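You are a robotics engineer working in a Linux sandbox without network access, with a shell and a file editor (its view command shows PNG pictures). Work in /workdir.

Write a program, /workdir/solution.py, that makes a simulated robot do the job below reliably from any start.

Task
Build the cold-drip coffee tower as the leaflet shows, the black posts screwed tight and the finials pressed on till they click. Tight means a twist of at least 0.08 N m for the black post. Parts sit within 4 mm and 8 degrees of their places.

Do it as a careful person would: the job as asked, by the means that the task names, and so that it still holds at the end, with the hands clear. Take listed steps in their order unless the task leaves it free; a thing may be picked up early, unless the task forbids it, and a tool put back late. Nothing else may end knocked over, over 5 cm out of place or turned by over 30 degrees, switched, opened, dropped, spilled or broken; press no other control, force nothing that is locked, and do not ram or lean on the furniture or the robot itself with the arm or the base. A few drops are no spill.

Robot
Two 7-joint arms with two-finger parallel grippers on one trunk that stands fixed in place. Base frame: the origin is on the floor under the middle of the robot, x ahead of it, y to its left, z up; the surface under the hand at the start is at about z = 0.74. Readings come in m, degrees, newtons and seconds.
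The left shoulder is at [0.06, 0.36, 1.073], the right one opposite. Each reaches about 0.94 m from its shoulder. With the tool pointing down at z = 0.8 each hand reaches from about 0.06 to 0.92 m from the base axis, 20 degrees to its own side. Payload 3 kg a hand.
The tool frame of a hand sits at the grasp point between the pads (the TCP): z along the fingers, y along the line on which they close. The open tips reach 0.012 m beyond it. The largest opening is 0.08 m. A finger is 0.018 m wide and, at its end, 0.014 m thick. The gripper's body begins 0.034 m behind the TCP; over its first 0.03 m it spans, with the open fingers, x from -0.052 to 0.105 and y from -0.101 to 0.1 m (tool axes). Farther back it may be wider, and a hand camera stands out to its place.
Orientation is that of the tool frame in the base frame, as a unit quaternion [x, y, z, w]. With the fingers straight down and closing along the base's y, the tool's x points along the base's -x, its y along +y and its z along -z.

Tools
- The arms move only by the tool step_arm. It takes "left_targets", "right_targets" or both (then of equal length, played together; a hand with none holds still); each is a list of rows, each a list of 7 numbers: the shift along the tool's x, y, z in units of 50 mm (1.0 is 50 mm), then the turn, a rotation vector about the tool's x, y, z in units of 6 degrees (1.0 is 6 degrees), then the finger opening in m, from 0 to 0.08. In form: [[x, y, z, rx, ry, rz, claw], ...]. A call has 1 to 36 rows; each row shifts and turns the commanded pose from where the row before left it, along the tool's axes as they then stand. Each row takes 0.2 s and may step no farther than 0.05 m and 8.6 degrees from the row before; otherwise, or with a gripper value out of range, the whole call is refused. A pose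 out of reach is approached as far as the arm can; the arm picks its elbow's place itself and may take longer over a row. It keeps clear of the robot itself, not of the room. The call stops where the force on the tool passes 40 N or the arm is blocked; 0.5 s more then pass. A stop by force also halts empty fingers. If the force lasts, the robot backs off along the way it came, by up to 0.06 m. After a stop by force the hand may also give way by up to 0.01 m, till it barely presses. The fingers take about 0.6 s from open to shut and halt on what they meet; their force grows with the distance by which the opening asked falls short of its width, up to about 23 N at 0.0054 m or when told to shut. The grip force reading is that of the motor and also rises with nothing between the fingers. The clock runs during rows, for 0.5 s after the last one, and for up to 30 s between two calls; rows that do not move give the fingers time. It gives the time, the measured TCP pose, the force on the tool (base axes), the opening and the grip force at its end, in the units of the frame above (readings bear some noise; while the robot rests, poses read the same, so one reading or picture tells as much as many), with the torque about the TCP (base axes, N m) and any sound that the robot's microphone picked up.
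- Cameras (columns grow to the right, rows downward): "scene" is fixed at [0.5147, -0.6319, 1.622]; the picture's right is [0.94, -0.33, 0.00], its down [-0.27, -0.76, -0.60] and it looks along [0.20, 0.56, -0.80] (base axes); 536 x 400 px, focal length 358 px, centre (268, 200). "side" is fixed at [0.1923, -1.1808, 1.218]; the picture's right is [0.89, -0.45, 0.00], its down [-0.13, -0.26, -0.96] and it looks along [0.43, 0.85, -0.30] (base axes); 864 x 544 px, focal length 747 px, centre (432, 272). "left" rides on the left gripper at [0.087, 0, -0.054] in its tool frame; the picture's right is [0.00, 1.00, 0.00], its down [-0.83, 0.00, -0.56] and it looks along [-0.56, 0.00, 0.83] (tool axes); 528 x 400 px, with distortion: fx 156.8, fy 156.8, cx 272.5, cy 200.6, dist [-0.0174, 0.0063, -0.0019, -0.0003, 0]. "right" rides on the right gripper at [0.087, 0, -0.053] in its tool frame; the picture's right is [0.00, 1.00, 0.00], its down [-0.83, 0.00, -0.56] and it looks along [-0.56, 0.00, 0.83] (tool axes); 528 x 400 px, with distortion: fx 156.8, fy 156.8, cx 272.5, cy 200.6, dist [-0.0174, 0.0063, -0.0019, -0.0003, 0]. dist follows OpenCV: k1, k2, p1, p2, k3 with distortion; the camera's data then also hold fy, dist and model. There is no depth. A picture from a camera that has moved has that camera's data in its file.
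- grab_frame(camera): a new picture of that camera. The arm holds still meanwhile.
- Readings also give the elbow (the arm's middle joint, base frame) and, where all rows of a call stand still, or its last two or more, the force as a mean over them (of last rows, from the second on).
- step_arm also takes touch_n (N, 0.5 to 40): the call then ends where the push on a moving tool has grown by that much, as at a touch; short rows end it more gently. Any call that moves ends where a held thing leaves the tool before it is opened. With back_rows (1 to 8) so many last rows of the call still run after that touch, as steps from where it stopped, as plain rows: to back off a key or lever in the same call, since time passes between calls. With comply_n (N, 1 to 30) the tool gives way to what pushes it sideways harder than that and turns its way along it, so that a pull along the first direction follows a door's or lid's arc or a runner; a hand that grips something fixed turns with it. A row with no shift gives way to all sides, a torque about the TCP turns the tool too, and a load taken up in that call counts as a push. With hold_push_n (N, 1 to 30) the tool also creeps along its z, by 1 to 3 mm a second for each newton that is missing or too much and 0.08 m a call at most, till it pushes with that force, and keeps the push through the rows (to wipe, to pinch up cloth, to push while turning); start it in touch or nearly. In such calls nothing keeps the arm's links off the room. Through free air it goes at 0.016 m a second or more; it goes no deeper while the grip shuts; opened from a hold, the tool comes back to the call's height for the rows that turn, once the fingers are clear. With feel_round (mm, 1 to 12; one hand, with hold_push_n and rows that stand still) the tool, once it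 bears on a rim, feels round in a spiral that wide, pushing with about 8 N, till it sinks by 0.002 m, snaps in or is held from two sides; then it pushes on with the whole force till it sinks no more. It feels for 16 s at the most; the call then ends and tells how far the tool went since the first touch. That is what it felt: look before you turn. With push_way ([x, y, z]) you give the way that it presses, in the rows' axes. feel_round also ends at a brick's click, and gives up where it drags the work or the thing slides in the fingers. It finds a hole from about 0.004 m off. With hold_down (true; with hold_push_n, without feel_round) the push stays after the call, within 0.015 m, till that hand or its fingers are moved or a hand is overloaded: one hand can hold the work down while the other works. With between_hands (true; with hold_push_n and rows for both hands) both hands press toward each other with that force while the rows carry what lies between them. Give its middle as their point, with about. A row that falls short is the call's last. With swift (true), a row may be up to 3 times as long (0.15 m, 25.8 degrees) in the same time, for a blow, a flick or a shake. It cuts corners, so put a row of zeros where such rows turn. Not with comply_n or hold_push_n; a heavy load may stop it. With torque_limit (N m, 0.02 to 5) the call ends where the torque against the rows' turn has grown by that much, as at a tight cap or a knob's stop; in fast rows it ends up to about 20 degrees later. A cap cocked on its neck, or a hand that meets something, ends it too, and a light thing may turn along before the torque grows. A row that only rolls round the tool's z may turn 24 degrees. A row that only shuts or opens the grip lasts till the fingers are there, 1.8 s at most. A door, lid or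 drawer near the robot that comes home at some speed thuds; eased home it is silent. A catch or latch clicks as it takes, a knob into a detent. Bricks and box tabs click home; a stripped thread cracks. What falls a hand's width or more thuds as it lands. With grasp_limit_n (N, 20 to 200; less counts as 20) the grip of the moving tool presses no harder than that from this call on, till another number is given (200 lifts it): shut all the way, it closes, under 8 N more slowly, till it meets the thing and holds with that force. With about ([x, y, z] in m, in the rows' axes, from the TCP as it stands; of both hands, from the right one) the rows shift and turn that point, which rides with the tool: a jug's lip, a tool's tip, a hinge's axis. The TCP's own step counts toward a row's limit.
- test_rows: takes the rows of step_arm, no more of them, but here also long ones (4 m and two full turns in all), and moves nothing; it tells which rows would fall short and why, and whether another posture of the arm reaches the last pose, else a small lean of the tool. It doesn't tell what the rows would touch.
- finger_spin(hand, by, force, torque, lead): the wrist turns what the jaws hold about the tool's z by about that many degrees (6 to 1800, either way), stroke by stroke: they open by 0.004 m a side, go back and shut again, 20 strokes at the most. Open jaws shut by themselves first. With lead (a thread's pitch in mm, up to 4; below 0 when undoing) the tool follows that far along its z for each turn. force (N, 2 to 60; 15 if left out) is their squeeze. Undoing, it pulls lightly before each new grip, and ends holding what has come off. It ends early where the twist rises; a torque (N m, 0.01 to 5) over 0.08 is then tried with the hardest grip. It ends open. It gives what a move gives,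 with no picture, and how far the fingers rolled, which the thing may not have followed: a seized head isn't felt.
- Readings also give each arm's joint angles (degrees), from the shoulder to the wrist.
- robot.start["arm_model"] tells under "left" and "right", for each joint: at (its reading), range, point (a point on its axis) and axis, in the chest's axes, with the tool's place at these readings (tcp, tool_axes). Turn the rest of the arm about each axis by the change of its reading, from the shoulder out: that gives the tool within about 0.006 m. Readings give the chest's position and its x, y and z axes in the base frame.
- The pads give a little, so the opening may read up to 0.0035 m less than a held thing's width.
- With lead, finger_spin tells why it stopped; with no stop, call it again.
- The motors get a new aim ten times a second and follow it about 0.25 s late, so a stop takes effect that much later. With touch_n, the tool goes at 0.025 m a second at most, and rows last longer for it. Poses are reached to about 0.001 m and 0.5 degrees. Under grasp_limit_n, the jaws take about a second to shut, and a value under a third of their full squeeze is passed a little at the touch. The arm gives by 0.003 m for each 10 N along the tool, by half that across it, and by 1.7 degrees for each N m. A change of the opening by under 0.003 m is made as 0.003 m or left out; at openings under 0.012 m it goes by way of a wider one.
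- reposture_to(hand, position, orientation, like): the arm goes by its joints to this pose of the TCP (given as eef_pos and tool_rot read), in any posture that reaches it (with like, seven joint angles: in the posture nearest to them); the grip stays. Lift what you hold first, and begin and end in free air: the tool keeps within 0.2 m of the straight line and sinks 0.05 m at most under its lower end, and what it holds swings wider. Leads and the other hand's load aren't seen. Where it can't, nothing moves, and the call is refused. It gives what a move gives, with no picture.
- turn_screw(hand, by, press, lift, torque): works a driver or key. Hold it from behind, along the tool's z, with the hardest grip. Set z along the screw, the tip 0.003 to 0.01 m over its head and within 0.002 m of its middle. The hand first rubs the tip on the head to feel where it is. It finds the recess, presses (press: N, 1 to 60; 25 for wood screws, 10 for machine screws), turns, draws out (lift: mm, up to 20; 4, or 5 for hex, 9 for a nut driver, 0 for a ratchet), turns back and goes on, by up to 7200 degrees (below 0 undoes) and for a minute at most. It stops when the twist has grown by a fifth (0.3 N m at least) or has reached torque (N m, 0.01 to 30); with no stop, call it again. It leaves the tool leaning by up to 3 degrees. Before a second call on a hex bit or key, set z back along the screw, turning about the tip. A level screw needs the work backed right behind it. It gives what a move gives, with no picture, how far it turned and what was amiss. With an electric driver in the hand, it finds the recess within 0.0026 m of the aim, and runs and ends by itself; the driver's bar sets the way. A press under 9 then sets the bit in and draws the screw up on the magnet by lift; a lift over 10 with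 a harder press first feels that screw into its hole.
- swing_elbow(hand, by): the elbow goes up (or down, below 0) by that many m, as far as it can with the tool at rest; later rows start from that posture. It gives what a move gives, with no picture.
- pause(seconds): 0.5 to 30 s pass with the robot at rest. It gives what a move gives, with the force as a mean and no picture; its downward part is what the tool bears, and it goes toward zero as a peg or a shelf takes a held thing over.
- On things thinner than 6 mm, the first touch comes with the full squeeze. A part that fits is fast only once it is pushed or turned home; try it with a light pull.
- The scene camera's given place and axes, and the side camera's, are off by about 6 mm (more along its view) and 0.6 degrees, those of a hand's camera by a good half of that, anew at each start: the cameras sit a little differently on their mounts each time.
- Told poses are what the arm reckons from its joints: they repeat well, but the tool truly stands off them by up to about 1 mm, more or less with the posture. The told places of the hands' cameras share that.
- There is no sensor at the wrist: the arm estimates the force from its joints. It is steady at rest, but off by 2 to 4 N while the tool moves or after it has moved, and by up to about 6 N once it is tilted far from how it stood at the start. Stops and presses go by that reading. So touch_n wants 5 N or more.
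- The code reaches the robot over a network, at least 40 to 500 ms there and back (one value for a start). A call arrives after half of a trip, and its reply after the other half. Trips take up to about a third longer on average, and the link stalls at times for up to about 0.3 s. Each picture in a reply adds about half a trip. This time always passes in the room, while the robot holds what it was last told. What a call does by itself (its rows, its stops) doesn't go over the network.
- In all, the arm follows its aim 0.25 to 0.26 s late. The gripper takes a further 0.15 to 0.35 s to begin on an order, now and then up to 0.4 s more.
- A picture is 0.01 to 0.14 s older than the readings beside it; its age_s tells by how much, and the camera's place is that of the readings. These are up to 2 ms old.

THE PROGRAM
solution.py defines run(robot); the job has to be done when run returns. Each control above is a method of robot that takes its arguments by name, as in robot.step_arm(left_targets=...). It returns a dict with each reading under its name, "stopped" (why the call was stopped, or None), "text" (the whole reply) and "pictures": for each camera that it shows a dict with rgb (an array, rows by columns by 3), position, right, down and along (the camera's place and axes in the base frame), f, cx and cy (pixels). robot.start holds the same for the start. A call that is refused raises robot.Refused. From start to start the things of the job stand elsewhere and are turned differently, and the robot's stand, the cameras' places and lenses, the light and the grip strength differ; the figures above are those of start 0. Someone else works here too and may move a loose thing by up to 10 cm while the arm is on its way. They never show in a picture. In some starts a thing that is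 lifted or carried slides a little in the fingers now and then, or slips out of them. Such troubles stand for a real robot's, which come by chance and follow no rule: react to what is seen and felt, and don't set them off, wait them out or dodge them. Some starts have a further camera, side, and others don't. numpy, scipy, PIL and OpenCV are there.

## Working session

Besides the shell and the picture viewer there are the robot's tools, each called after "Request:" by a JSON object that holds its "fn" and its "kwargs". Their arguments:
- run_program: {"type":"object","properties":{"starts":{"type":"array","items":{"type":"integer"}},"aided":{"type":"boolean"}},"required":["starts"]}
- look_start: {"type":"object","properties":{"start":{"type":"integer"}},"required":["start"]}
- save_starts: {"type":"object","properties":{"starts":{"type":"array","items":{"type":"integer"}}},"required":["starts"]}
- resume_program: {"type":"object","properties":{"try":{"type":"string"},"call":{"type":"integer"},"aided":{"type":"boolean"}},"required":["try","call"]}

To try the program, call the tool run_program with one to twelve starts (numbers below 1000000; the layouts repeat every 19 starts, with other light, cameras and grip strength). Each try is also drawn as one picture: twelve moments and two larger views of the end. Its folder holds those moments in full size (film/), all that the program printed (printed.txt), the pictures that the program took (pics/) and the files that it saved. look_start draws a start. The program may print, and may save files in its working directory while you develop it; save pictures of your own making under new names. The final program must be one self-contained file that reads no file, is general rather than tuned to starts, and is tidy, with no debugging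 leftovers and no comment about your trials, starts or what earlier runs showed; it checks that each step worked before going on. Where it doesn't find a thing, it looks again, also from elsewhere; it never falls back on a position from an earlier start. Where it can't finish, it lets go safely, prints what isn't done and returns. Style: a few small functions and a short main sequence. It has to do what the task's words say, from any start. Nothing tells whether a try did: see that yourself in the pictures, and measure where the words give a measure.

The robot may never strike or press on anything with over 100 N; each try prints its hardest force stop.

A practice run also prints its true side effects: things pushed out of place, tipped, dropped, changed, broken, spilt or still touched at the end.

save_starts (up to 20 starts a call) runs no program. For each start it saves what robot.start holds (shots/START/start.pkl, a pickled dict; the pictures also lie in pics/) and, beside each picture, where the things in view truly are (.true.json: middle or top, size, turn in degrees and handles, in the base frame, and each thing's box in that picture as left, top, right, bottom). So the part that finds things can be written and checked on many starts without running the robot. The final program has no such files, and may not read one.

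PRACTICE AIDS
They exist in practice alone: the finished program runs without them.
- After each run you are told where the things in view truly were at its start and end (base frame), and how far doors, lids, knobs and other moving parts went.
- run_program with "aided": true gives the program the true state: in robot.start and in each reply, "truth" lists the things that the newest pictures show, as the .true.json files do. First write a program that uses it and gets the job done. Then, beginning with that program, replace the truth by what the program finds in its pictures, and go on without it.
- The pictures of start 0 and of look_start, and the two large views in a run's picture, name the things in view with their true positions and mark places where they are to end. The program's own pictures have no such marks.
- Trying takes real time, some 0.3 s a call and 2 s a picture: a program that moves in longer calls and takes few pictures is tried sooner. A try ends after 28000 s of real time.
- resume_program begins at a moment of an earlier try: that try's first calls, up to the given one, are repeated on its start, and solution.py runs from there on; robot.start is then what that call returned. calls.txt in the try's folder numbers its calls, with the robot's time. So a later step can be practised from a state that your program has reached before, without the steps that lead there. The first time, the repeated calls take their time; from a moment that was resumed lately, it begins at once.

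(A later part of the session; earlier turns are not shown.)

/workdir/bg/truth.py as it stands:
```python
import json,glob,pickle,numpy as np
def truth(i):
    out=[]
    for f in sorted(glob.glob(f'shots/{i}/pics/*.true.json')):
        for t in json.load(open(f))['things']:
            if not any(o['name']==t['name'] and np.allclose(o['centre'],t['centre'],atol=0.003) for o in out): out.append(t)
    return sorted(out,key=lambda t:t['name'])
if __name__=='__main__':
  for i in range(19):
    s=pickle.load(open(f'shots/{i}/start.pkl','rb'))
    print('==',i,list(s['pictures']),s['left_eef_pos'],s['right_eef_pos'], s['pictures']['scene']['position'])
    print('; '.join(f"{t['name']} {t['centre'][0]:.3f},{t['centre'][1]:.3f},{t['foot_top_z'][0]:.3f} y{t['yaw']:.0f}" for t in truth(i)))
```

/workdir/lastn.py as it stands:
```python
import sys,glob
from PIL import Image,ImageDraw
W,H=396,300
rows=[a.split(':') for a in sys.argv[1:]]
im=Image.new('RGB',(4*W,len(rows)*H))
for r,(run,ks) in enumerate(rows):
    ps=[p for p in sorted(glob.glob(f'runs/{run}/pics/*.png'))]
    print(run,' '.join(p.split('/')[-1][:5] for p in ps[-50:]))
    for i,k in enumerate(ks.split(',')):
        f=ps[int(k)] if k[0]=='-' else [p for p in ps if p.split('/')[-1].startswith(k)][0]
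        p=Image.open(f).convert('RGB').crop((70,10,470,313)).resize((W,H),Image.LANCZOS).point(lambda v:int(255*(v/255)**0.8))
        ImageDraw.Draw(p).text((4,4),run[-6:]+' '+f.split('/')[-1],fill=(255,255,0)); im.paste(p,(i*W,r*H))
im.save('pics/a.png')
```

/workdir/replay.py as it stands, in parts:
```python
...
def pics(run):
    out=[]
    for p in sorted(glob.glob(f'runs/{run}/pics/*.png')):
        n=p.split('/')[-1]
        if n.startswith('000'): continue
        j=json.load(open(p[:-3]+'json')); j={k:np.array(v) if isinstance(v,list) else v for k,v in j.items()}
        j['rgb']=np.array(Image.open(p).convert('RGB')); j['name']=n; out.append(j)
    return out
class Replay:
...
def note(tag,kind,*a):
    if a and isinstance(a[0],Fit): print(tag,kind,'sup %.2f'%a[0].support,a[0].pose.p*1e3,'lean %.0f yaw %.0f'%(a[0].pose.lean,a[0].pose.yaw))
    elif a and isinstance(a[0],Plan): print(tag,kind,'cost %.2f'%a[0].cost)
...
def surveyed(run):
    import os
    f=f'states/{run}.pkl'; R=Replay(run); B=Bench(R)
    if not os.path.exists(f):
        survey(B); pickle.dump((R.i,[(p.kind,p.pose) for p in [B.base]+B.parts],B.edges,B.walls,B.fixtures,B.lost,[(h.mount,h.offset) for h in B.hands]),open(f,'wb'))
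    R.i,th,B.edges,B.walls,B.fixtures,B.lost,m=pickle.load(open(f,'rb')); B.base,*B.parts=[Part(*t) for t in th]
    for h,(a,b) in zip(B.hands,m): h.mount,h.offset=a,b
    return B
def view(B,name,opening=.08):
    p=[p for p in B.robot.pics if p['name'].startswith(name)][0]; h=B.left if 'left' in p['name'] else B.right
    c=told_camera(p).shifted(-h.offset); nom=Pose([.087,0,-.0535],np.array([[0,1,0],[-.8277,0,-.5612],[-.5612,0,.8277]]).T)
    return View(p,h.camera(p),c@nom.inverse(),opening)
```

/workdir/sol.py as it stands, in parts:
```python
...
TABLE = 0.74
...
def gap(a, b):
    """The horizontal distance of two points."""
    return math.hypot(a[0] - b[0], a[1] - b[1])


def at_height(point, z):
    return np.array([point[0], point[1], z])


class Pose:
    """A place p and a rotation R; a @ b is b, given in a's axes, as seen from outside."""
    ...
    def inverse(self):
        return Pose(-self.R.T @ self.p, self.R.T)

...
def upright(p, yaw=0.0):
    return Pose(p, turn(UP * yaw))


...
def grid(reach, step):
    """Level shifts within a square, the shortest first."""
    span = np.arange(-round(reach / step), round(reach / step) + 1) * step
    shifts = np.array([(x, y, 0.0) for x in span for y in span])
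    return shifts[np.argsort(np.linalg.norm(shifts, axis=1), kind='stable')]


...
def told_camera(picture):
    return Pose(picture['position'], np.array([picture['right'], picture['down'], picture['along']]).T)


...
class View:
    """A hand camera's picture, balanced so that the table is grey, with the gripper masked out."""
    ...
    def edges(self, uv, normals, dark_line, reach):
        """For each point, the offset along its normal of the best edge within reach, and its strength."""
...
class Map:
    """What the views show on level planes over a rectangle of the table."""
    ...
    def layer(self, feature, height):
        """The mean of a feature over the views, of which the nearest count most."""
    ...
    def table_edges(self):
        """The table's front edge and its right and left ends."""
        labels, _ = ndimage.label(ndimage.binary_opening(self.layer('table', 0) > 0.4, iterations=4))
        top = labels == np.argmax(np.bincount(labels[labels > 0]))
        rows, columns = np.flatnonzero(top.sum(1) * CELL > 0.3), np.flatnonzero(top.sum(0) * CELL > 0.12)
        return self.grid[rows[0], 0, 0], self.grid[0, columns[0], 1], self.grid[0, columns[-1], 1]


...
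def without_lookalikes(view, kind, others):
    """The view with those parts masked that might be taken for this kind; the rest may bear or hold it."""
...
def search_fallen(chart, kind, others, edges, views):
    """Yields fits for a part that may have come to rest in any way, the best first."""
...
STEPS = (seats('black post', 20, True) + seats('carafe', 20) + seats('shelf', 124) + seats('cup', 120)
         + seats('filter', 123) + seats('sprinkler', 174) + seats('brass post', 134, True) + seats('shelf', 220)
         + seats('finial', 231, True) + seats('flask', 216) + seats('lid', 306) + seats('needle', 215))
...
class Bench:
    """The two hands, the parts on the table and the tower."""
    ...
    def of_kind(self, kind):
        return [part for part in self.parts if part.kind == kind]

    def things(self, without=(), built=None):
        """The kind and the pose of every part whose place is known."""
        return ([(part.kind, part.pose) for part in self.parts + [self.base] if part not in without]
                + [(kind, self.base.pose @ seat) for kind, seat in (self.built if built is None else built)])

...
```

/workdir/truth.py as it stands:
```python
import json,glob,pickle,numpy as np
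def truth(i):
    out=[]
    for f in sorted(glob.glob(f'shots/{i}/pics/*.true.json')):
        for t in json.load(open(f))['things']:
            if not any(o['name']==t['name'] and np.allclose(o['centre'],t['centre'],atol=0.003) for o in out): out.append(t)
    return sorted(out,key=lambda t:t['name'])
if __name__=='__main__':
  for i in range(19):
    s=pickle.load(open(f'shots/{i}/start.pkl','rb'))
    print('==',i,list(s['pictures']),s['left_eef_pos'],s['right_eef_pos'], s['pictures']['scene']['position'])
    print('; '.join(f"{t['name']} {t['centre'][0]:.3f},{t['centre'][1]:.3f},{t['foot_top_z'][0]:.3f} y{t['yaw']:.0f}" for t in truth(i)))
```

Request:
{"fn": "run_program", "kwargs": {"starts": [238,242,244,245,246,247,248,249,250,251,252,253]}}

```text
start 238: the program ran to its end; ended at 1076 s after 415 calls; force stops 0; side effects: none; picture: runs/032_start238/film.png
truly, at the start (base frame, m): tower base middle [0.75, -0.046, 0.756], turned -85.0 degrees; three-armed shelf middle [0.654, 0.177, 0.745], turned 111.0 degrees; three-armed shelf middle [0.833, 0.164, 0.745], turned -15.0 degrees; brass post middle [0.669, 0.312, 0.805], turned -58.0 degrees; brass post middle [0.72, 0.344, 0.805], turned -58.0 degrees; brass post middle [0.77, 0.377, 0.805], turned -58.0 degrees; small carafe middle [0.589, -0.099, 0.784], turned 112.0 degrees; grounds cup middle [0.906, -0.374, 0.77], turned -132.0 degrees; ceramic filter middle [0.891, -0.033, 0.765], turned 138.0 degrees; sprinkler plate middle [0.859, -0.254, 0.747], turned -120.0 degrees; water flask middle [0.748, -0.546, 0.788], turned 168.0 degrees; flask lid middle [0.644, -0.306, 0.748], turned 180.0 degrees; drip needle middle [0.637, -0.199, 0.813], turned -109.0 degrees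; black post middle [0.641, 0.356, 0.816], turned -58.0 degrees; brass finial middle [0.682, -0.43, 0.75], turned 86.0 degrees; black post middle [0.692, 0.388, 0.816], turned -58.0 degrees
truly, at the end (base frame, m): tower base middle [0.7, 0.022, 0.756], turned -86.0 degrees; three-armed shelf middle [0.693, 0.007, 0.965], turned 154.0 degrees; three-armed shelf middle [0.716, 0.023, 0.869], turned -86.0 degrees; brass post middle [0.763, 0.026, 0.927], turned -113.0 degrees; brass post middle [0.664, 0.075, 0.927], turned -113.0 degrees; brass post middle [0.672, -0.036, 0.927], turned -84.0 degrees; small carafe middle [0.7, 0.023, 0.804], turned 57.0 degrees; grounds cup middle [0.7, 0.021, 0.89], turned 33.0 degrees; ceramic filter middle [0.7, 0.021, 0.888], turned 50.0 degrees; sprinkler plate middle [0.7, 0.02, 0.922], turned 174.0 degrees; water flask middle [0.7, 0.022, 1.004], turned -131.0 degrees; flask lid middle [0.701, 0.02, 1.054], turned -101.0 degrees; drip needle middle [0.701, 0.021, 1.017], turned 34.0 degrees; black post middle [0.764, 0.026, 0.824], turned -80.0 degrees; brass finial middle [0.664, 0.075, 0.981], turned 150.0 degrees; black post middle [0.664, 0.075, 0.824], turned -84.0 degrees
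Trying again: the black post has slipped in the fingers.

start 242: the program ran to its end; ended at 932 s after 368 calls; force stops 0; side effects: none; picture: runs/032_start242/film.png
truly, at the start (base frame, m): tower base middle [0.656, -0.09, 0.756], turned 102.0 degrees; three-armed shelf middle [0.431, 0.003, 0.745], turned -161.0 degrees; three-armed shelf middle [0.639, 0.116, 0.745], turned -14.0 degrees; brass post middle [0.621, 0.304, 0.805], turned -102.0 degrees; brass post middle [0.679, 0.292, 0.805], turned -102.0 degrees; brass post middle [0.738, 0.279, 0.805], turned -102.0 degrees; small carafe middle [0.433, -0.329, 0.784], turned -7.0 degrees; grounds cup middle [0.716, -0.278, 0.77], turned -76.0 degrees; ceramic filter middle [0.664, -0.484, 0.765], turned 178.0 degrees; sprinkler plate middle [0.435, -0.177, 0.747], turned 75.0 degrees; water flask middle [0.771, -0.484, 0.788], turned 65.0 degrees; flask lid middle [0.548, -0.459, 0.748], turned 163.0 degrees; drip needle middle [0.597, -0.366, 0.813], turned -87.0 degrees; black post middle [0.632, 0.355, 0.816], turned -102.0 degrees; brass finial middle [0.538, -0.289, 0.75], turned 52.0 degrees; black post middle [0.691, 0.343, 0.816], turned -102.0 degrees
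truly, at the end (base frame, m): tower base middle [0.637, -0.087, 0.756], turned 96.0 degrees; three-armed shelf middle [0.647, -0.1, 0.869], turned -145.0 degrees; three-armed shelf middle [0.647, -0.1, 0.965], turned -144.0 degrees; brass post middle [0.664, -0.029, 0.927], turned -127.0 degrees; brass post middle [0.573, -0.093, 0.927], turned -106.0 degrees; brass post middle [0.675, -0.139, 0.927], turned -156.0 degrees; small carafe middle [0.637, -0.087, 0.804], turned 58.0 degrees; grounds cup middle [0.638, -0.087, 0.89], turned -51.0 degrees; ceramic filter middle [0.636, -0.088, 0.888], turned -146.0 degrees; sprinkler plate middle [0.637, -0.087, 0.922], turned 70.0 degrees; water flask middle [0.637, -0.087, 1.004], turned 91.0 degrees; flask lid middle [0.636, -0.087, 1.054], turned 160.0 degrees; drip needle middle [0.636, -0.087, 1.017], turned -61.0 degrees; black post middle [0.674, -0.139, 0.824], turned 114.0 degrees; brass finial middle [0.573, -0.093, 0.981], turned 107.0 degrees; black post middle [0.573, -0.093, 0.824], turned -57.0 degrees

start 244: the program ran to its end; ended at 1566 s after 609 calls; force stops 0; side effects: none; picture: runs/032_start244/film.png
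truly, at the start (base frame, m): tower base middle [0.692, -0.029, 0.756], turned -86.0 degrees; three-armed shelf middle [0.539, 0.266, 0.745], turned -85.0 degrees; three-armed shelf middle [0.732, 0.147, 0.745], turned 171.0 degrees; brass post middle [0.696, 0.317, 0.805], turned -107.0 degrees; brass post middle [0.753, 0.299, 0.805], turned -107.0 degrees; brass post middle [0.81, 0.281, 0.805], turned -107.0 degrees; small carafe middle [0.647, -0.181, 0.784], turned -92.0 degrees; grounds cup middle [0.712, -0.374, 0.77], turned -5.0 degrees; ceramic filter middle [0.853, -0.15, 0.765], turned -137.0 degrees; sprinkler plate middle [0.51, -0.444, 0.747], turned 66.0 degrees; water flask middle [0.53, -0.144, 0.788], turned -120.0 degrees; flask lid middle [0.717, -0.488, 0.748], turned 74.0 degrees; drip needle middle [0.68, -0.28, 0.813], turned -84.0 degrees; black post middle [0.711, 0.367, 0.816], turned -107.0 degrees; brass finial middle [0.535, 0.026, 0.75], turned -46.0 degrees; black post middle [0.768, 0.349, 0.816], turned -107.0 degrees
truly, at the end (base frame, m): tower base middle [0.678, -0.012, 0.756], turned -90.0 degrees; three-armed shelf middle [0.671, -0.025, 0.869], turned 150.0 degrees; three-armed shelf middle [0.67, -0.026, 0.965], turned 150.0 degrees; brass post middle [0.743, -0.012, 0.927], turned -117.0 degrees; brass post middle [0.646, 0.044, 0.927], turned -118.0 degrees; brass post middle [0.646, -0.067, 0.927], turned -58.0 degrees; small carafe middle [0.679, -0.011, 0.804], turned -152.0 degrees; grounds cup middle [0.68, -0.011, 0.89], turned 55.0 degrees; ceramic filter middle [0.679, -0.012, 0.888], turned 73.0 degrees; sprinkler plate middle [0.68, -0.012, 0.922], turned 105.0 degrees; water flask middle [0.678,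 -0.011, 1.004], turned -109.0 degrees; flask lid middle [0.679, -0.012, 1.054], turned 14.0 degrees; drip needle middle [0.678, -0.012, 1.017], turned -64.0 degrees; black post middle [0.646, -0.067, 0.824], turned -150.0 degrees; brass finial middle [0.646, -0.067, 0.981], turned -171.0 degrees; black post middle [0.646, 0.044, 0.824], turned -76.0 degrees
Trying again: the finial has slipped in the fingers.
Trying again: the finial does not go into its place.
Trying again: the finial has to be looked at anew.
Trying again: the lid has slipped in the fingers.
Trying again: the lid has slipped in the fingers.
Trying again: the lid has slipped in the fingers.
Trying again: the lid has to be looked at anew.
Trying again: the lid has to be looked at anew.

start 245: the program ran to its end; ended at 1020 s after 389 calls; force stops 0; side effects: none; picture: runs/032_start245/film.png
truly, at the start (base frame, m): tower base middle [0.644, -0.121, 0.756], turned -171.0 degrees; three-armed shelf middle [0.503, 0.112, 0.745], turned 88.0 degrees; three-armed shelf middle [0.726, 0.108, 0.745], turned -180.0 degrees; brass post middle [0.548, 0.32, 0.805], turned -128.0 degrees; brass post middle [0.595, 0.283, 0.805], turned -128.0 degrees; brass post middle [0.643, 0.246, 0.805], turned -128.0 degrees; small carafe middle [0.73, -0.298, 0.784], turned 87.0 degrees; grounds cup middle [0.692, -0.425, 0.77], turned -56.0 degrees; ceramic filter middle [0.574, -0.31, 0.765], turned -42.0 degrees; sprinkler plate middle [0.488, -0.522, 0.747], turned 37.0 degrees; water flask middle [0.733, -0.529, 0.788], turned -24.0 degrees; flask lid middle [0.617, -0.53, 0.748], turned -4.0 degrees; drip needle middle [0.578, -0.409, 0.813], turned -67.0 degrees; black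 post middle [0.58, 0.361, 0.816], turned -128.0 degrees; brass finial middle [0.437, -0.289, 0.75], turned 11.0 degrees; black post middle [0.628, 0.324, 0.816], turned -128.0 degrees
truly, at the end (base frame, m): tower base middle [0.62, -0.102, 0.756], turned 178.0 degrees; three-armed shelf middle [0.607, -0.093, 0.869], turned 58.0 degrees; three-armed shelf middle [0.62, -0.117, 0.965], turned 178.0 degrees; brass post middle [0.677, -0.071, 0.927], turned -120.0 degrees; brass post middle [0.566, -0.068, 0.927], turned -129.0 degrees; brass post middle [0.618, -0.165, 0.927], turned 151.0 degrees; small carafe middle [0.621, -0.101, 0.804], turned 106.0 degrees; grounds cup middle [0.621, -0.101, 0.89], turned 12.0 degrees; ceramic filter middle [0.619, -0.102, 0.888], turned -66.0 degrees; sprinkler plate middle [0.621, -0.101, 0.922], turned 86.0 degrees; water flask middle [0.621, -0.1, 1.004], turned 14.0 degrees; flask lid middle [0.62, -0.1, 1.054], turned 44.0 degrees; drip needle middle [0.62, -0.101, 1.017], turned -28.0 degrees; black post middle [0.618, -0.166, 0.824], turned 54.0 degrees; brass finial middle [0.618, -0.165, 0.981], turned 19.0 degrees; black post middle [0.566, -0.068, 0.824], turned -177.0 degrees
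Trying again: the shelf has slipped in the fingers.

start 246: the program ran to its end; ended at 1150 s after 415 calls; force stops 0; side effects: none; picture: runs/032_start246/film.png
truly, at the start (base frame, m): tower base middle [0.808, -0.124, 0.756], turned -82.0 degrees; three-armed shelf middle [0.553, 0.315, 0.745], turned 18.0 degrees; three-armed shelf middle [0.637, 0.073, 0.745], turned 155.0 degrees; brass post middle [0.69, 0.266, 0.805], turned -98.0 degrees; brass post middle [0.749, 0.257, 0.805], turned -98.0 degrees; brass post middle [0.809, 0.249, 0.805], turned -98.0 degrees; small carafe middle [0.888, -0.407, 0.784], turned 11.0 degrees; grounds cup middle [0.593, -0.302, 0.77], turned 105.0 degrees; ceramic filter middle [0.55, -0.21, 0.765], turned -128.0 degrees; sprinkler plate middle [0.765, -0.466, 0.747], turned -172.0 degrees; water flask middle [0.556, -0.409, 0.788], turned -144.0 degrees; flask lid middle [0.66, -0.439, 0.748], turned -90.0 degrees; drip needle middle [0.779, -0.307, 0.813], turned -51.0 degrees; black post middle [0.697, 0.317, 0.816], turned -98.0 degrees; brass finial middle [0.637, -0.153, 0.75], turned -8.0 degrees; black post middle [0.756, 0.309, 0.816], turned -98.0 degrees
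truly, at the end (base frame, m): tower base middle [0.695, 0.009, 0.756], turned -87.0 degrees; three-armed shelf middle [0.687, 0.022, 0.869], turned 33.0 degrees; three-armed shelf middle [0.689, -0.006, 0.965], turned 153.0 degrees; brass post middle [0.76, 0.012, 0.927], turned -114.0 degrees; brass post middle [0.661, 0.062, 0.927], turned -116.0 degrees; brass post middle [0.667, -0.049, 0.927], turned -45.0 degrees; small carafe middle [0.696, 0.008, 0.804], turned -127.0 degrees; grounds cup middle [0.697, 0.009, 0.89], turned 108.0 degrees; ceramic filter middle [0.695, 0.009, 0.888], turned -116.0 degrees; sprinkler plate middle [0.696, 0.01, 0.922], turned -129.0 degrees; water flask middle [0.696, 0.009, 1.004], turned -101.0 degrees; flask lid middle [0.696, 0.009, 1.054], turned -44.0 degrees; drip needle middle [0.696, 0.009, 1.017], turned 91.0 degrees; black post middle [0.666, -0.048, 0.824], turned -120.0 degrees; brass finial middle [0.667, -0.049, 0.981], turned -25.0 degrees; black post middle [0.661, 0.062, 0.824], turned -72.0 degrees
Trying again: the lid has slipped in the fingers.

start 247: the program ran to its end; ended at 1058 s after 359 calls; force stops 0; side effects: none; picture: runs/032_start247/film.png
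truly, at the start (base frame, m): tower base middle [0.745, -0.04, 0.756], turned -86.0 degrees; three-armed shelf middle [0.561, 0.147, 0.745], turned 175.0 degrees; three-armed shelf middle [0.799, 0.153, 0.745], turned 72.0 degrees; brass post middle [0.681, 0.35, 0.805], turned -118.0 degrees; brass post middle [0.734, 0.322, 0.805], turned -118.0 degrees; brass post middle [0.787, 0.294, 0.805], turned -118.0 degrees; small carafe middle [0.579, -0.055, 0.784], turned -22.0 degrees; grounds cup middle [0.854, -0.19, 0.77], turned 39.0 degrees; ceramic filter middle [0.691, -0.198, 0.765], turned 110.0 degrees; sprinkler plate middle [0.534, -0.217, 0.747], turned -167.0 degrees; water flask middle [0.787, -0.446, 0.788], turned 136.0 degrees; flask lid middle [0.565, -0.401, 0.748], turned -80.0 degrees; drip needle middle [0.718, -0.328, 0.813], turned -82.0 degrees; black post middle [0.706, 0.396, 0.816], turned -118.0 degrees; brass finial middle [0.783, -0.221, 0.75], turned 131.0 degrees; black post middle [0.758, 0.368, 0.816], turned -118.0 degrees
truly, at the end (base frame, m): tower base middle [0.701, 0.024, 0.756], turned -91.0 degrees; three-armed shelf middle [0.692, 0.011, 0.965], turned 149.0 degrees; three-armed shelf middle [0.693, 0.038, 0.869], turned 29.0 degrees; brass post middle [0.765, 0.023, 0.927], turned -110.0 degrees; brass post middle [0.67, 0.081, 0.927], turned -110.0 degrees; brass post middle [0.667, -0.031, 0.927], turned -70.0 degrees; small carafe middle [0.701, 0.024, 0.804], turned -53.0 degrees; grounds cup middle [0.702, 0.024, 0.89], turned -133.0 degrees; ceramic filter middle [0.701, 0.025, 0.888], turned 129.0 degrees; sprinkler plate middle [0.701, 0.024, 0.922], turned -159.0 degrees; water flask middle [0.7, 0.025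, 1.004], turned 175.0 degrees; flask lid middle [0.7, 0.024, 1.054], turned -51.0 degrees; drip needle middle [0.7, 0.025, 1.017], turned 87.0 degrees; black post middle [0.667, -0.03, 0.824], turned -161.0 degrees; brass finial middle [0.67, 0.081, 0.981], turned 160.0 degrees; black post middle [0.67, 0.08, 0.824], turned -156.0 degrees

start 248: the program ran to its end; ended at 1049 s after 401 calls; force stops 0; side effects: none; picture: runs/032_start248/film.png
truly, at the start (base frame, m): tower base middle [0.759, -0.125, 0.756], turned 29.0 degrees; three-armed shelf middle [0.644, 0.113, 0.745], turned 74.0 degrees; three-armed shelf middle [0.828, 0.079, 0.745], turned 86.0 degrees; brass post middle [0.766, 0.256, 0.805], turned -99.0 degrees; brass post middle [0.825, 0.247, 0.805], turned -99.0 degrees; brass post middle [0.884, 0.237, 0.805], turned -99.0 degrees; small carafe middle [0.579, -0.077, 0.784], turned 75.0 degrees; grounds cup middle [0.674, -0.458, 0.77], turned -27.0 degrees; ceramic filter middle [0.553, -0.285, 0.765], turned -123.0 degrees; sprinkler plate middle [0.892, -0.487, 0.747], turned -96.0 degrees; water flask middle [0.843, -0.312, 0.788], turned 149.0 degrees; flask lid middle [0.564, -0.389, 0.748], turned 28.0 degrees; drip needle middle [0.695, -0.342, 0.813], turned -84.0 degrees; black post middle [0.773, 0.307, 0.816], turned -99.0 degrees; brass finial middle [0.733, -0.278, 0.75], turned -83.0 degrees; black post middle [0.833, 0.298, 0.816], turned -99.0 degrees
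truly, at the end (base frame, m): tower base middle [0.659, -0.056, 0.756], turned 54.0 degrees; three-armed shelf middle [0.647, -0.046, 0.869], turned 54.0 degrees; three-armed shelf middle [0.658, -0.072, 0.965], turned 174.0 degrees; brass post middle [0.718, -0.03, 0.927], turned -115.0 degrees; brass post middle [0.608, -0.018, 0.927], turned -126.0 degrees; brass post middle [0.653, -0.119, 0.927], turned -65.0 degrees; small carafe middle [0.66, -0.056, 0.804], turned 68.0 degrees; grounds cup middle [0.66, -0.056, 0.89], turned 47.0 degrees; ceramic filter middle [0.66, -0.056, 0.888], turned -109.0 degrees; sprinkler plate middle [0.66, -0.056, 0.922], turned 118.0 degrees; water flask middle [0.661, -0.056, 1.004], turned 164.0 degrees; flask lid middle [0.66, -0.057, 1.054], turned 51.0 degrees; drip needle middle [0.66, -0.057, 1.017], turned -60.0 degrees; black post middle [0.608, -0.018, 0.824], turned -91.0 degrees; brass finial middle [0.608, -0.018, 0.981], turned -60.0 degrees; black post middle [0.718, -0.03, 0.824], turned -74.0 degrees

start 249: the program ran to its end; ended at 1126 s after 422 calls; force stops 0; side effects: none; picture: runs/032_start249/film.png
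truly, at the start (base frame, m): tower base middle [0.681, -0.029, 0.756], turned 7.0 degrees; three-armed shelf middle [0.622, 0.247, 0.745], turned 5.0 degrees; three-armed shelf middle [0.854, 0.199, 0.745], turned -155.0 degrees; brass post middle [0.597, 0.356, 0.805], turned -69.0 degrees; brass post middle [0.653, 0.377, 0.805], turned -69.0 degrees; brass post middle [0.709, 0.399, 0.805], turned -69.0 degrees; small carafe middle [0.877, -0.121, 0.784], turned -141.0 degrees; grounds cup middle [0.887, -0.398, 0.77], turned 128.0 degrees; ceramic filter middle [0.581, 0.129, 0.765], turned -19.0 degrees; sprinkler plate middle [0.718, -0.196, 0.747], turned 131.0 degrees; water flask middle [0.598, -0.393, 0.788], turned -179.0 degrees; flask lid middle [0.889, -0.286, 0.748], turned -73.0 degrees; drip needle middle [0.757, -0.297, 0.813], turned -122.0 degrees; black post middle [0.579, 0.405, 0.816], turned -69.0 degrees; brass finial middle [0.656, -0.282, 0.75], turned -140.0 degrees; black post middle [0.635, 0.426, 0.816], turned -69.0 degrees
truly, at the end (base frame, m): tower base middle [0.672, -0.031, 0.756], turned 3.0 degrees; three-armed shelf middle [0.672, -0.014, 0.965], turned 3.0 degrees; three-armed shelf middle [0.659, -0.039, 0.869], turned 123.0 degrees; brass post middle [0.669, 0.033, 0.927], turned -116.0 degrees; brass post middle [0.619, -0.065, 0.927], turned -137.0 degrees; brass post middle [0.729, -0.06, 0.927], turned -46.0 degrees; small carafe middle [0.672, -0.03, 0.804], turned 32.0 degrees; grounds cup middle [0.673, -0.03, 0.89], turned 21.0 degrees; ceramic filter middle [0.672, -0.03, 0.888], turned -66.0 degrees; sprinkler plate middle [0.673, -0.03, 0.922], turned -157.0 degrees; water flask middle [0.673, -0.031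, 1.004], turned -147.0 degrees; flask lid middle [0.673, -0.03, 1.054], turned 117.0 degrees; drip needle middle [0.673, -0.03, 1.017], turned -99.0 degrees; black post middle [0.669, 0.033, 0.824], turned -76.0 degrees; brass finial middle [0.619, -0.065, 0.981], turned -138.0 degrees; black post middle [0.618, -0.065, 0.824], turned -116.0 degrees
Trying again: the shelf is not where it was.
Trying again: the lid has slipped in the fingers.

start 250: the program ran to its end; ended at 1057 s after 396 calls; force stops 0; side effects: none; picture: runs/032_start250/film.png
truly, at the start (base frame, m): tower base middle [0.717, 0.055, 0.756], turned 170.0 degrees; three-armed shelf middle [0.523, 0.068, 0.745], turned 96.0 degrees; three-armed shelf middle [0.589, 0.255, 0.745], turned -107.0 degrees; brass post middle [0.665, 0.387, 0.805], turned -64.0 degrees; brass post middle [0.718, 0.413, 0.805], turned -64.0 degrees; brass post middle [0.772, 0.439, 0.805], turned -64.0 degrees; small carafe middle [0.823, -0.28, 0.784], turned -131.0 degrees; grounds cup middle [0.511, -0.344, 0.77], turned 122.0 degrees; ceramic filter middle [0.517, -0.176, 0.765], turned -87.0 degrees; sprinkler plate middle [0.738, -0.123, 0.747], turned -168.0 degrees; water flask middle [0.769, -0.426, 0.788], turned 147.0 degrees; flask lid middle [0.633, -0.352, 0.748], turned 120.0 degrees; drip needle middle [0.66, -0.233, 0.813], turned -86.0 degrees; black post middle [0.642, 0.433, 0.816], turned -64.0 degrees; brass finial middle [0.547, -0.272, 0.75], turned -154.0 degrees; black post middle [0.696, 0.46, 0.816], turned -64.0 degrees
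truly, at the end (base frame, m): tower base middle [0.716, 0.055, 0.756], turned 171.0 degrees; three-armed shelf middle [0.704, 0.066, 0.869], turned 51.0 degrees; three-armed shelf middle [0.732, 0.061, 0.965], turned -69.0 degrees; brass post middle [0.777, 0.078, 0.927], turned -114.0 degrees; brass post middle [0.667, 0.096, 0.927], turned -113.0 degrees; brass post middle [0.706, -0.008, 0.927], turned -154.0 degrees; small carafe middle [0.717, 0.055, 0.804], turned -110.0 degrees; grounds cup middle [0.717, 0.055, 0.89], turned 153.0 degrees; ceramic filter middle [0.718, 0.055, 0.888], turned -76.0 degrees; sprinkler plate middle [0.717, 0.056, 0.922], turned -104.0 degrees; water flask middle [0.717, 0.056, 1.004], turned -84.0 degrees; flask lid middle [0.717, 0.055, 1.054], turned -140.0 degrees; drip needle middle [0.718, 0.056, 1.017], turned 84.0 degrees; black post middle [0.776, 0.078, 0.824], turned -61.0 degrees; brass finial middle [0.777, 0.078, 0.981], turned 47.0 degrees; black post middle [0.667, 0.096, 0.824], turned -73.0 degrees
Trying again: the sprinkler has slipped in the fingers.
Trying again: the brass post has slipped in the fingers.

start 251: the program ran to its end; ended at 1241 s after 456 calls; force stops 0; side effects: none; picture: runs/032_start251/film.png
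truly, at the start (base frame, m): tower base middle [0.729, -0.042, 0.756], turned -102.0 degrees; three-armed shelf middle [0.522, -0.007, 0.745], turned -164.0 degrees; three-armed shelf middle [0.739, 0.161, 0.745], turned 65.0 degrees; brass post middle [0.566, 0.305, 0.805], turned -62.0 degrees; brass post middle [0.619, 0.334, 0.805], turned -62.0 degrees; brass post middle [0.672, 0.362, 0.805], turned -62.0 degrees; small carafe middle [0.799, -0.205, 0.784], turned -167.0 degrees; grounds cup middle [0.804, -0.371, 0.77], turned -47.0 degrees; ceramic filter middle [0.504, -0.159, 0.765], turned 90.0 degrees; sprinkler plate middle [0.467, -0.415, 0.747], turned 35.0 degrees; water flask middle [0.603, -0.2, 0.788], turned 94.0 degrees; flask lid middle [0.623, -0.398, 0.748], turned 95.0 degrees; drip needle middle [0.667, -0.308, 0.813], turned -79.0 degrees; black post middle [0.542, 0.351, 0.816], turned -62.0 degrees; brass finial middle [0.495, -0.276, 0.75], turned -97.0 degrees; black post middle [0.595, 0.379, 0.816], turned -62.0 degrees
truly, at the end (base frame, m): tower base middle [0.697, 0.001, 0.756], turned -95.0 degrees; three-armed shelf middle [0.688, -0.013, 0.965], turned 146.0 degrees; three-armed shelf middle [0.69, 0.016, 0.869], turned 26.0 degrees; brass post middle [0.761, -0.004, 0.927], turned -116.0 degrees; brass post middle [0.67, 0.058, 0.927], turned -126.0 degrees; brass post middle [0.661, -0.052, 0.927], turned 24.0 degrees; small carafe middle [0.697, 0.001, 0.804], turned 179.0 degrees; grounds cup middle [0.697, 0.0, 0.89], turned -21.0 degrees; ceramic filter middle [0.698, 0.001, 0.888], turned 115.0 degrees; sprinkler plate middle [0.697, 0.0, 0.922], turned 70.0 degrees; water flask middle [0.698, 0.0, 1.004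], turned 131.0 degrees; flask lid middle [0.697, 0.001, 1.054], turned 92.0 degrees; drip needle middle [0.697, 0.001, 1.017], turned -153.0 degrees; black post middle [0.761, -0.004, 0.824], turned -79.0 degrees; brass finial middle [0.67, 0.058, 0.981], turned -71.0 degrees; black post middle [0.669, 0.058, 0.824], turned -68.0 degrees
Trying again: the black post has slipped in the fingers.
Trying again: the brass post has slipped in the fingers.
Trying again: the flask has slipped in the fingers.

start 252: the program ran to its end; ended at 1645 s after 621 calls; force stops 0; side effects: none; picture: runs/032_start252/film.png
truly, at the start (base frame, m): tower base middle [0.681, -0.071, 0.756], turned -91.0 degrees; three-armed shelf middle [0.467, 0.164, 0.745], turned 75.0 degrees; three-armed shelf middle [0.751, 0.109, 0.745], turned -95.0 degrees; brass post middle [0.635, 0.232, 0.805], turned -63.0 degrees; brass post middle [0.688, 0.259, 0.805], turned -63.0 degrees; brass post middle [0.742, 0.286, 0.805], turned -63.0 degrees; small carafe middle [0.787, -0.247, 0.784], turned 6.0 degrees; grounds cup middle [0.484, -0.5, 0.77], turned -88.0 degrees; ceramic filter middle [0.502, -0.013, 0.765], turned -50.0 degrees; sprinkler plate middle [0.542, -0.201, 0.747], turned 86.0 degrees; water flask middle [0.713, -0.614, 0.788], turned -175.0 degrees; flask lid middle [0.894, -0.42, 0.748], turned -16.0 degrees; drip needle middle [0.675, -0.355, 0.813], turned -106.0 degrees; black post middle [0.611, 0.278, 0.816], turned -63.0 degrees; brass finial middle [0.441, -0.206, 0.75], turned -102.0 degrees; black post middle [0.665, 0.305, 0.816], turned -63.0 degrees
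truly, at the end (base frame, m): tower base middle [0.658, -0.049, 0.756], turned -87.0 degrees; three-armed shelf middle [0.651, -0.063, 0.965], turned 153.0 degrees; three-armed shelf middle [0.674, -0.047, 0.869], turned -87.0 degrees; brass post middle [0.722, -0.045, 0.927], turned -123.0 degrees; brass post middle [0.623, 0.005, 0.927], turned -116.0 degrees; brass post middle [0.629, -0.106, 0.927], turned -178.0 degrees; small carafe middle [0.658, -0.049, 0.804], turned 9.0 degrees; grounds cup middle [0.658, -0.048, 0.89], turned -46.0 degrees; ceramic filter middle [0.657, -0.048, 0.888], turned -57.0 degrees; sprinkler plate middle [0.658, -0.048, 0.922], turned 89.0 degrees; water flask middle [0.658, -0.049, 1.004], turned -135.0 degrees; flask lid middle [0.894, -0.418, 0.748], turned -15.0 degrees; drip needle middle [0.675, -0.355, 0.813], turned -106.0 degrees; black post middle [0.722, -0.045, 0.824], turned -89.0 degrees; brass finial middle [0.629, -0.106, 0.981], turned 23.0 degrees; black post middle [0.623, 0.005, 0.824], turned -82.0 degrees
Trying again: the black post has slipped in the fingers.
Trying again: the finial has slipped in the fingers.
Trying again: the right arm does not get to [ 0.7   -0.244  0.78 ].
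Trying again: the finial does not go into its place.
Trying again: the finial has to be looked at anew.
Trying again: the lid has slipped in the fingers.
Stopped: there is no safe way to fetch the lid. Not done: lid, needle

start 253: the program ran to its end; ended at 1121 s after 424 calls; force stops 0; side effects: none; picture: runs/032_start253/film.png
truly, at the start (base frame, m): tower base middle [0.786, -0.08, 0.756], turned -92.0 degrees; three-armed shelf middle [0.638, 0.122, 0.745], turned 89.0 degrees; three-armed shelf middle [0.824, 0.108, 0.745], turned -101.0 degrees; brass post middle [0.633, 0.234, 0.805], turned -76.0 degrees; brass post middle [0.692, 0.248, 0.805], turned -76.0 degrees; brass post middle [0.75, 0.263, 0.805], turned -76.0 degrees; small carafe middle [0.889, -0.294, 0.784], turned -150.0 degrees; grounds cup middle [0.568, -0.416, 0.77], turned -67.0 degrees; ceramic filter middle [0.644, -0.22, 0.765], turned 0.0 degrees; sprinkler plate middle [0.582, -0.085, 0.747], turned 49.0 degrees; water flask middle [0.808, -0.421, 0.788], turned 5.0 degrees; flask lid middle [0.694, -0.576, 0.748], turned 57.0 degrees; drip needle middle [0.652, -0.34, 0.813], turned -80.0 degrees; black post middle [0.621, 0.284, 0.816], turned -76.0 degrees; brass finial middle [0.696, -0.213, 0.75], turned 138.0 degrees; black post middle [0.679, 0.299, 0.816], turned -76.0 degrees
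truly, at the end (base frame, m): tower base middle [0.683, -0.025, 0.756], turned -62.0 degrees; three-armed shelf middle [0.67, -0.016, 0.965], turned 58.0 degrees; three-armed shelf middle [0.698, -0.017, 0.869], turned -62.0 degrees; brass post middle [0.681, -0.089, 0.927], turned -152.0 degrees; brass post middle [0.629, 0.009, 0.927], turned -79.0 degrees; brass post middle [0.739, 0.005, 0.927], turned -78.0 degrees; small carafe middle [0.683, -0.024, 0.804], turned 138.0 degrees; grounds cup middle [0.684, -0.025, 0.89], turned -39.0 degrees; ceramic filter middle [0.683, -0.026, 0.888], turned -11.0 degrees; sprinkler plate middle [0.684, -0.024, 0.922], turned 44.0 degrees; water flask middle [0.684, -0.025, 1.004], turned 36.0 degrees; flask lid middle [0.684, -0.025, 1.054], turned 104.0 degrees; drip needle middle [0.684, -0.025, 1.017], turned -52.0 degrees; black post middle [0.739, 0.005, 0.824], turned -88.0 degrees; brass finial middle [0.628, 0.009, 0.981], turned -154.0 degrees; black post middle [0.628, 0.009, 0.824], turned -89.0 degrees
Trying again: the black post has slipped in the fingers.
Trying again: the brass post has slipped in the fingers.
```

```bash
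cd /workdir; cat lastpics.py lastpics2.py; python lastn.py 032_start252:-12,-11,-10,-9 032_start252:-8,-7,-6,-5 032_start252:-4,-3,-2,-1 | cut -c1-400 | head -1; tail -32 runs/032_start252/calls.txt | tr '\n' ';'
```

```text
import sys,glob,re
from PIL import Image,ImageDraw
run=sys.argv[1]
ds=sorted(glob.glob(f'runs/{run}_start*'))
W,H=420,320
im=Image.new('RGB',(4*W,3*H))
for i,d in enumerate(ds):
    ps=sorted(glob.glob(d+'/pics/*.png'))
    p=Image.open(ps[-1]).convert('RGB')
    w,h=p.size
    p=p.crop((w//2-150,60,w//2+150,60+228)).resize((W,H),Image.LANCZOS)
    ImageDraw.Draw(p).text((4,4),d[-8:]+' '+ps[-1].split('/')[-1],fill=(255,255,0))
    im.paste(p,((i%4)*W,(i//4)*H))
im.save('pics/a.png')
import sys,glob,re,json
import numpy as np
from PIL import Image,ImageDraw
run=sys.argv[1]
ds=sorted(glob.glob(f'runs/{run}_start*'))
W,H=420,320
im=Image.new('RGB',(4*W,3*H))
for i,d in enumerate(ds):
    ps=sorted(glob.glob(d+'/pics/*.png'))
    z=[json.load(open(p[:-3]+'json'))['position'][2] for p in ps]
    k=max(k for k in range(3,len(z)-1) if 1.05<z[k-1]<1.10 and 1.07<z[k]<1.115 and z[k]>z[k-1]+.01)
    p=Image.open(ps[k]).convert('RGB'); w,h=p.size
    p=p.crop((w//2-190,0,w//2+190,290)).resize((W,H),Image.LANCZOS)
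    ImageDraw.Draw(p).text((4,4),d[-8:]+' '+ps[k].split('/')[-1],fill=(255,255,0))
    im.paste(p,((i%4)*W,(i//4)*H))
im.save('pics/a.png')
032_start252 547_r 549_r 551_r 553_r 555_r 557_r 559_r 561_r 564_r 566_r 568_r 570_r 572_r 574_r 576_r 578_r 580_r 582_r 584_r 586_r 589_r 591_r 595_r 597_r 599_r 601_r 603_r 605_r 607_r 611_r 613_r 616_r 620_r 622_r 626_l 628_l 630_l 634_r 636_r 640_l 642_l 644_l 646_l 648_l 652_l 656_l 658_l 663_l 665_l 667_l
590 1506.9 s step_arm;591 1507.8 s step_arm;592 1511.4 s step_arm;593 1511.5 s grab_frame;594 1514.7 s step_arm;595 1514.8 s grab_frame;596 1518.3 s step_arm;597 1518.4 s grab_frame;598 1544.4 s step_arm;599 1544.5 s grab_frame;600 1548.0 s step_arm;601 1548.1 s grab_frame;602 1551.0 s step_arm;603 1552.6 s reposture_to;604 1556.6 s step_arm;605 1556.7 s grab_frame;606 1584.8 s step_arm;607 1588.9 s step_arm;608 1589.0 s grab_frame;609 1592.5 s step_arm;610 1592.6 s grab_frame;611 1595.7 s step_arm;612 1596.5 s step_arm;613 1597.7 s reposture_to;614 1603.3 s step_arm;615 1603.4 s grab_frame;616 1629.5 s step_arm;617 1629.6 s grab_frame;618 1634.4 s step_arm;619 1634.5 s grab_frame;620 1643.8 s step_arm;621 1645.2 s reposture_to;
```

View /workdir/pics/a.png

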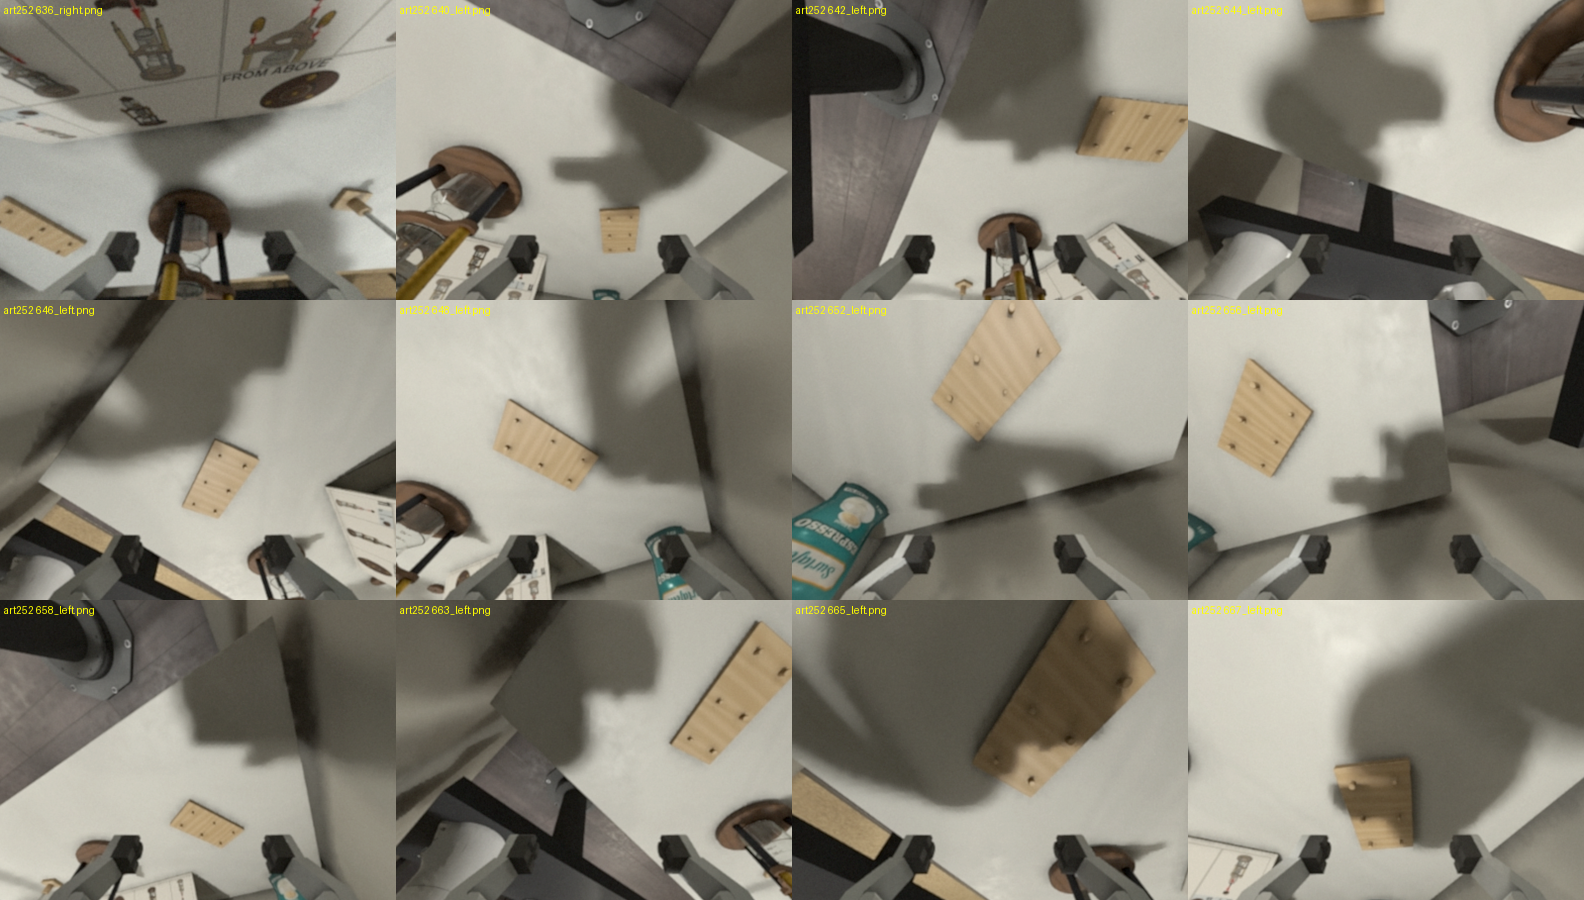

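```bash
cd /workdir; cat > t94.py <<'E'
from replay import *
import time
B=surveyed('032_start252'); print('edges',np.array(B.edges)*1e3,B.walls)
lid=B.of_kind('lid')[0].pose.p; print('lid',lid*1e3,'beyond front',lid[0]-B.edges[0])
B.parts=B.of_kind('needle'); B.base.pose=upright(np.array([.658,-.049,TABLE]),-87+90); B.built=list(STEPS[:16])
names=[p['name'][:3] for p in B.robot.pics if p['name'][:3]>'500' and 'right' in p['name']]
near=[n for n in names if gap(view(B,n).tool.p,lid)<.2]; print([(n,(view(B,n).tool.p*1e3).round()) for n in near])
V=[view(B,n) for n in [n for n in near if view(B,n).tool.p[2]>.93][:3]]
centre=at_height(lid,TABLE); chart=Map([without_lookalikes(v,'lid',B.things()) for v in V],centre-.22,centre+.22)
for g in itertools.islice(search_fallen(chart,'lid',B.things(),B.edges,V),3): note('guess','lid',g)
E
cat > t95.py <<'E'
from replay import *
from truth import truth
import glob,os
sol.note=lambda *a:0
seen=set()
for d in sorted(glob.glob('runs/03[12]_start*')):
    s=int(d.split('start')[1]); 
    if s%19 in seen: continue
    seen.add(s%19); R=Replay(d[5:]); B=Bench(R)
    V=[View(p,told_camera(p),told_camera(p)@Pose([.087,0,-.0535],np.array([[0,1,0],[-.8277,0,-.5612],[-.5612,0,.8277]]).T).inverse(),.08) for p in R.pics[:6]]
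    ch=Map(V,(.3,-.8),(1.3,.1)); e=ch.table_edges(); row=(ch.layer('table',0)[:,100:170]>.4).mean(1); back=ch.grid[np.flatnonzero(row>.5)[-1],0,0]
    T=truth(s%19); far=sorted(((t['centre'][0]-e[0],t['name']) for t in T),reverse=True)[:2]
    print(s%19,'front %.3f depth %.3f'%(e[0],back-e[0]),[(round(float(a),3),n) for a,n in far],flush=True)
E
export OMP_NUM_THREADS=1; (timeout 120 python t95.py > o0.txt 2>&1 &); timeout 200 python t94.py; sleep 5; cat o0.txt
```

```text
calib base sup 0.82 [680.5 -71.  740. ] lean 0 yaw -1
calib shelf sup 0.82 [481.9 160.3 740. ] lean 0 yaw 44
edges [ 384. -724.  526.] (np.float32(0.834), np.float64(0.44249893564818865))
lid [ 892.5 -421.1  740. ] beyond front 0.5085098886316846
[('522', array([ 892., -420.,  792.])), ('532', array([ 852., -415.,  960.])), ('534', array([ 823., -454.,  961.])), ('536', array([ 847., -354.,  960.])), ('549', array([ 837., -389.,  869.])), ('551', array([ 843., -438.,  869.]))]
guess lid sup 0.36 [ 683.  -355.7  738. ] lean 0 yaw 0
4 front 0.440 depth 0.856 [(0.364, 'grounds cup'), (0.359, 'small carafe')]
5 front 0.390 depth 0.906 [(0.504, 'flask lid'), (0.398, 'small carafe')]
6 front 0.488 depth 0.808 [(0.401, 'small carafe'), (0.336, 'three-armed shelf')]
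7 front 0.396 depth 0.900 [(0.482, 'sprinkler plate'), (0.378, 'brass post')]
8 front 0.442 depth 0.854 [(0.378, 'brass post'), (0.357, 'grounds cup')]
9 front 0.388 depth 0.908 [(0.427, 'flask lid'), (0.385, 'ceramic filter')]
10 front 0.490 depth 0.806 [(0.416, 'grounds cup'), (0.401, 'ceramic filter')]
11 front 0.492 depth 0.804 [(0.417, 'small carafe'), (0.396, 'water flask')]
12 front 0.398 depth 0.844 [(0.335, 'small carafe'), (0.306, 'grounds cup')]
13 front 0.396 depth 0.900 [(0.414, 'sprinkler plate'), (0.343, 'three-armed shelf')]
14 front 0.326 depth 0.970 [(0.445, 'water flask'), (0.412, 'brass post')]
15 front 0.394 depth 0.902 [(0.39, 'sprinkler plate'), (0.349, 'brass post')]
16 front 0.442 depth 0.854 [(0.411, 'ceramic filter'), (0.368, 'brass post')]
17 front 0.388 depth 0.908 [(0.345, 'water flask'), (0.342, 'small carafe')]
18 front 0.494 depth 0.802 [(0.394, 'small carafe'), (0.315, 'brass post')]
0 front 0.492 depth 0.804 [(0.363, 'grounds cup'), (0.307, 'three-armed shelf')]
1 front 0.492 depth 0.804 [(0.4, 'sprinkler plate'), (0.392, 'brass post')]
2 front 0.494 depth 0.802 [(0.395, 'flask lid'), (0.393, 'grounds cup')]
3 front 0.390 depth 0.896 [(0.433, 'small carafe'), (0.382, 'brass post')]
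```

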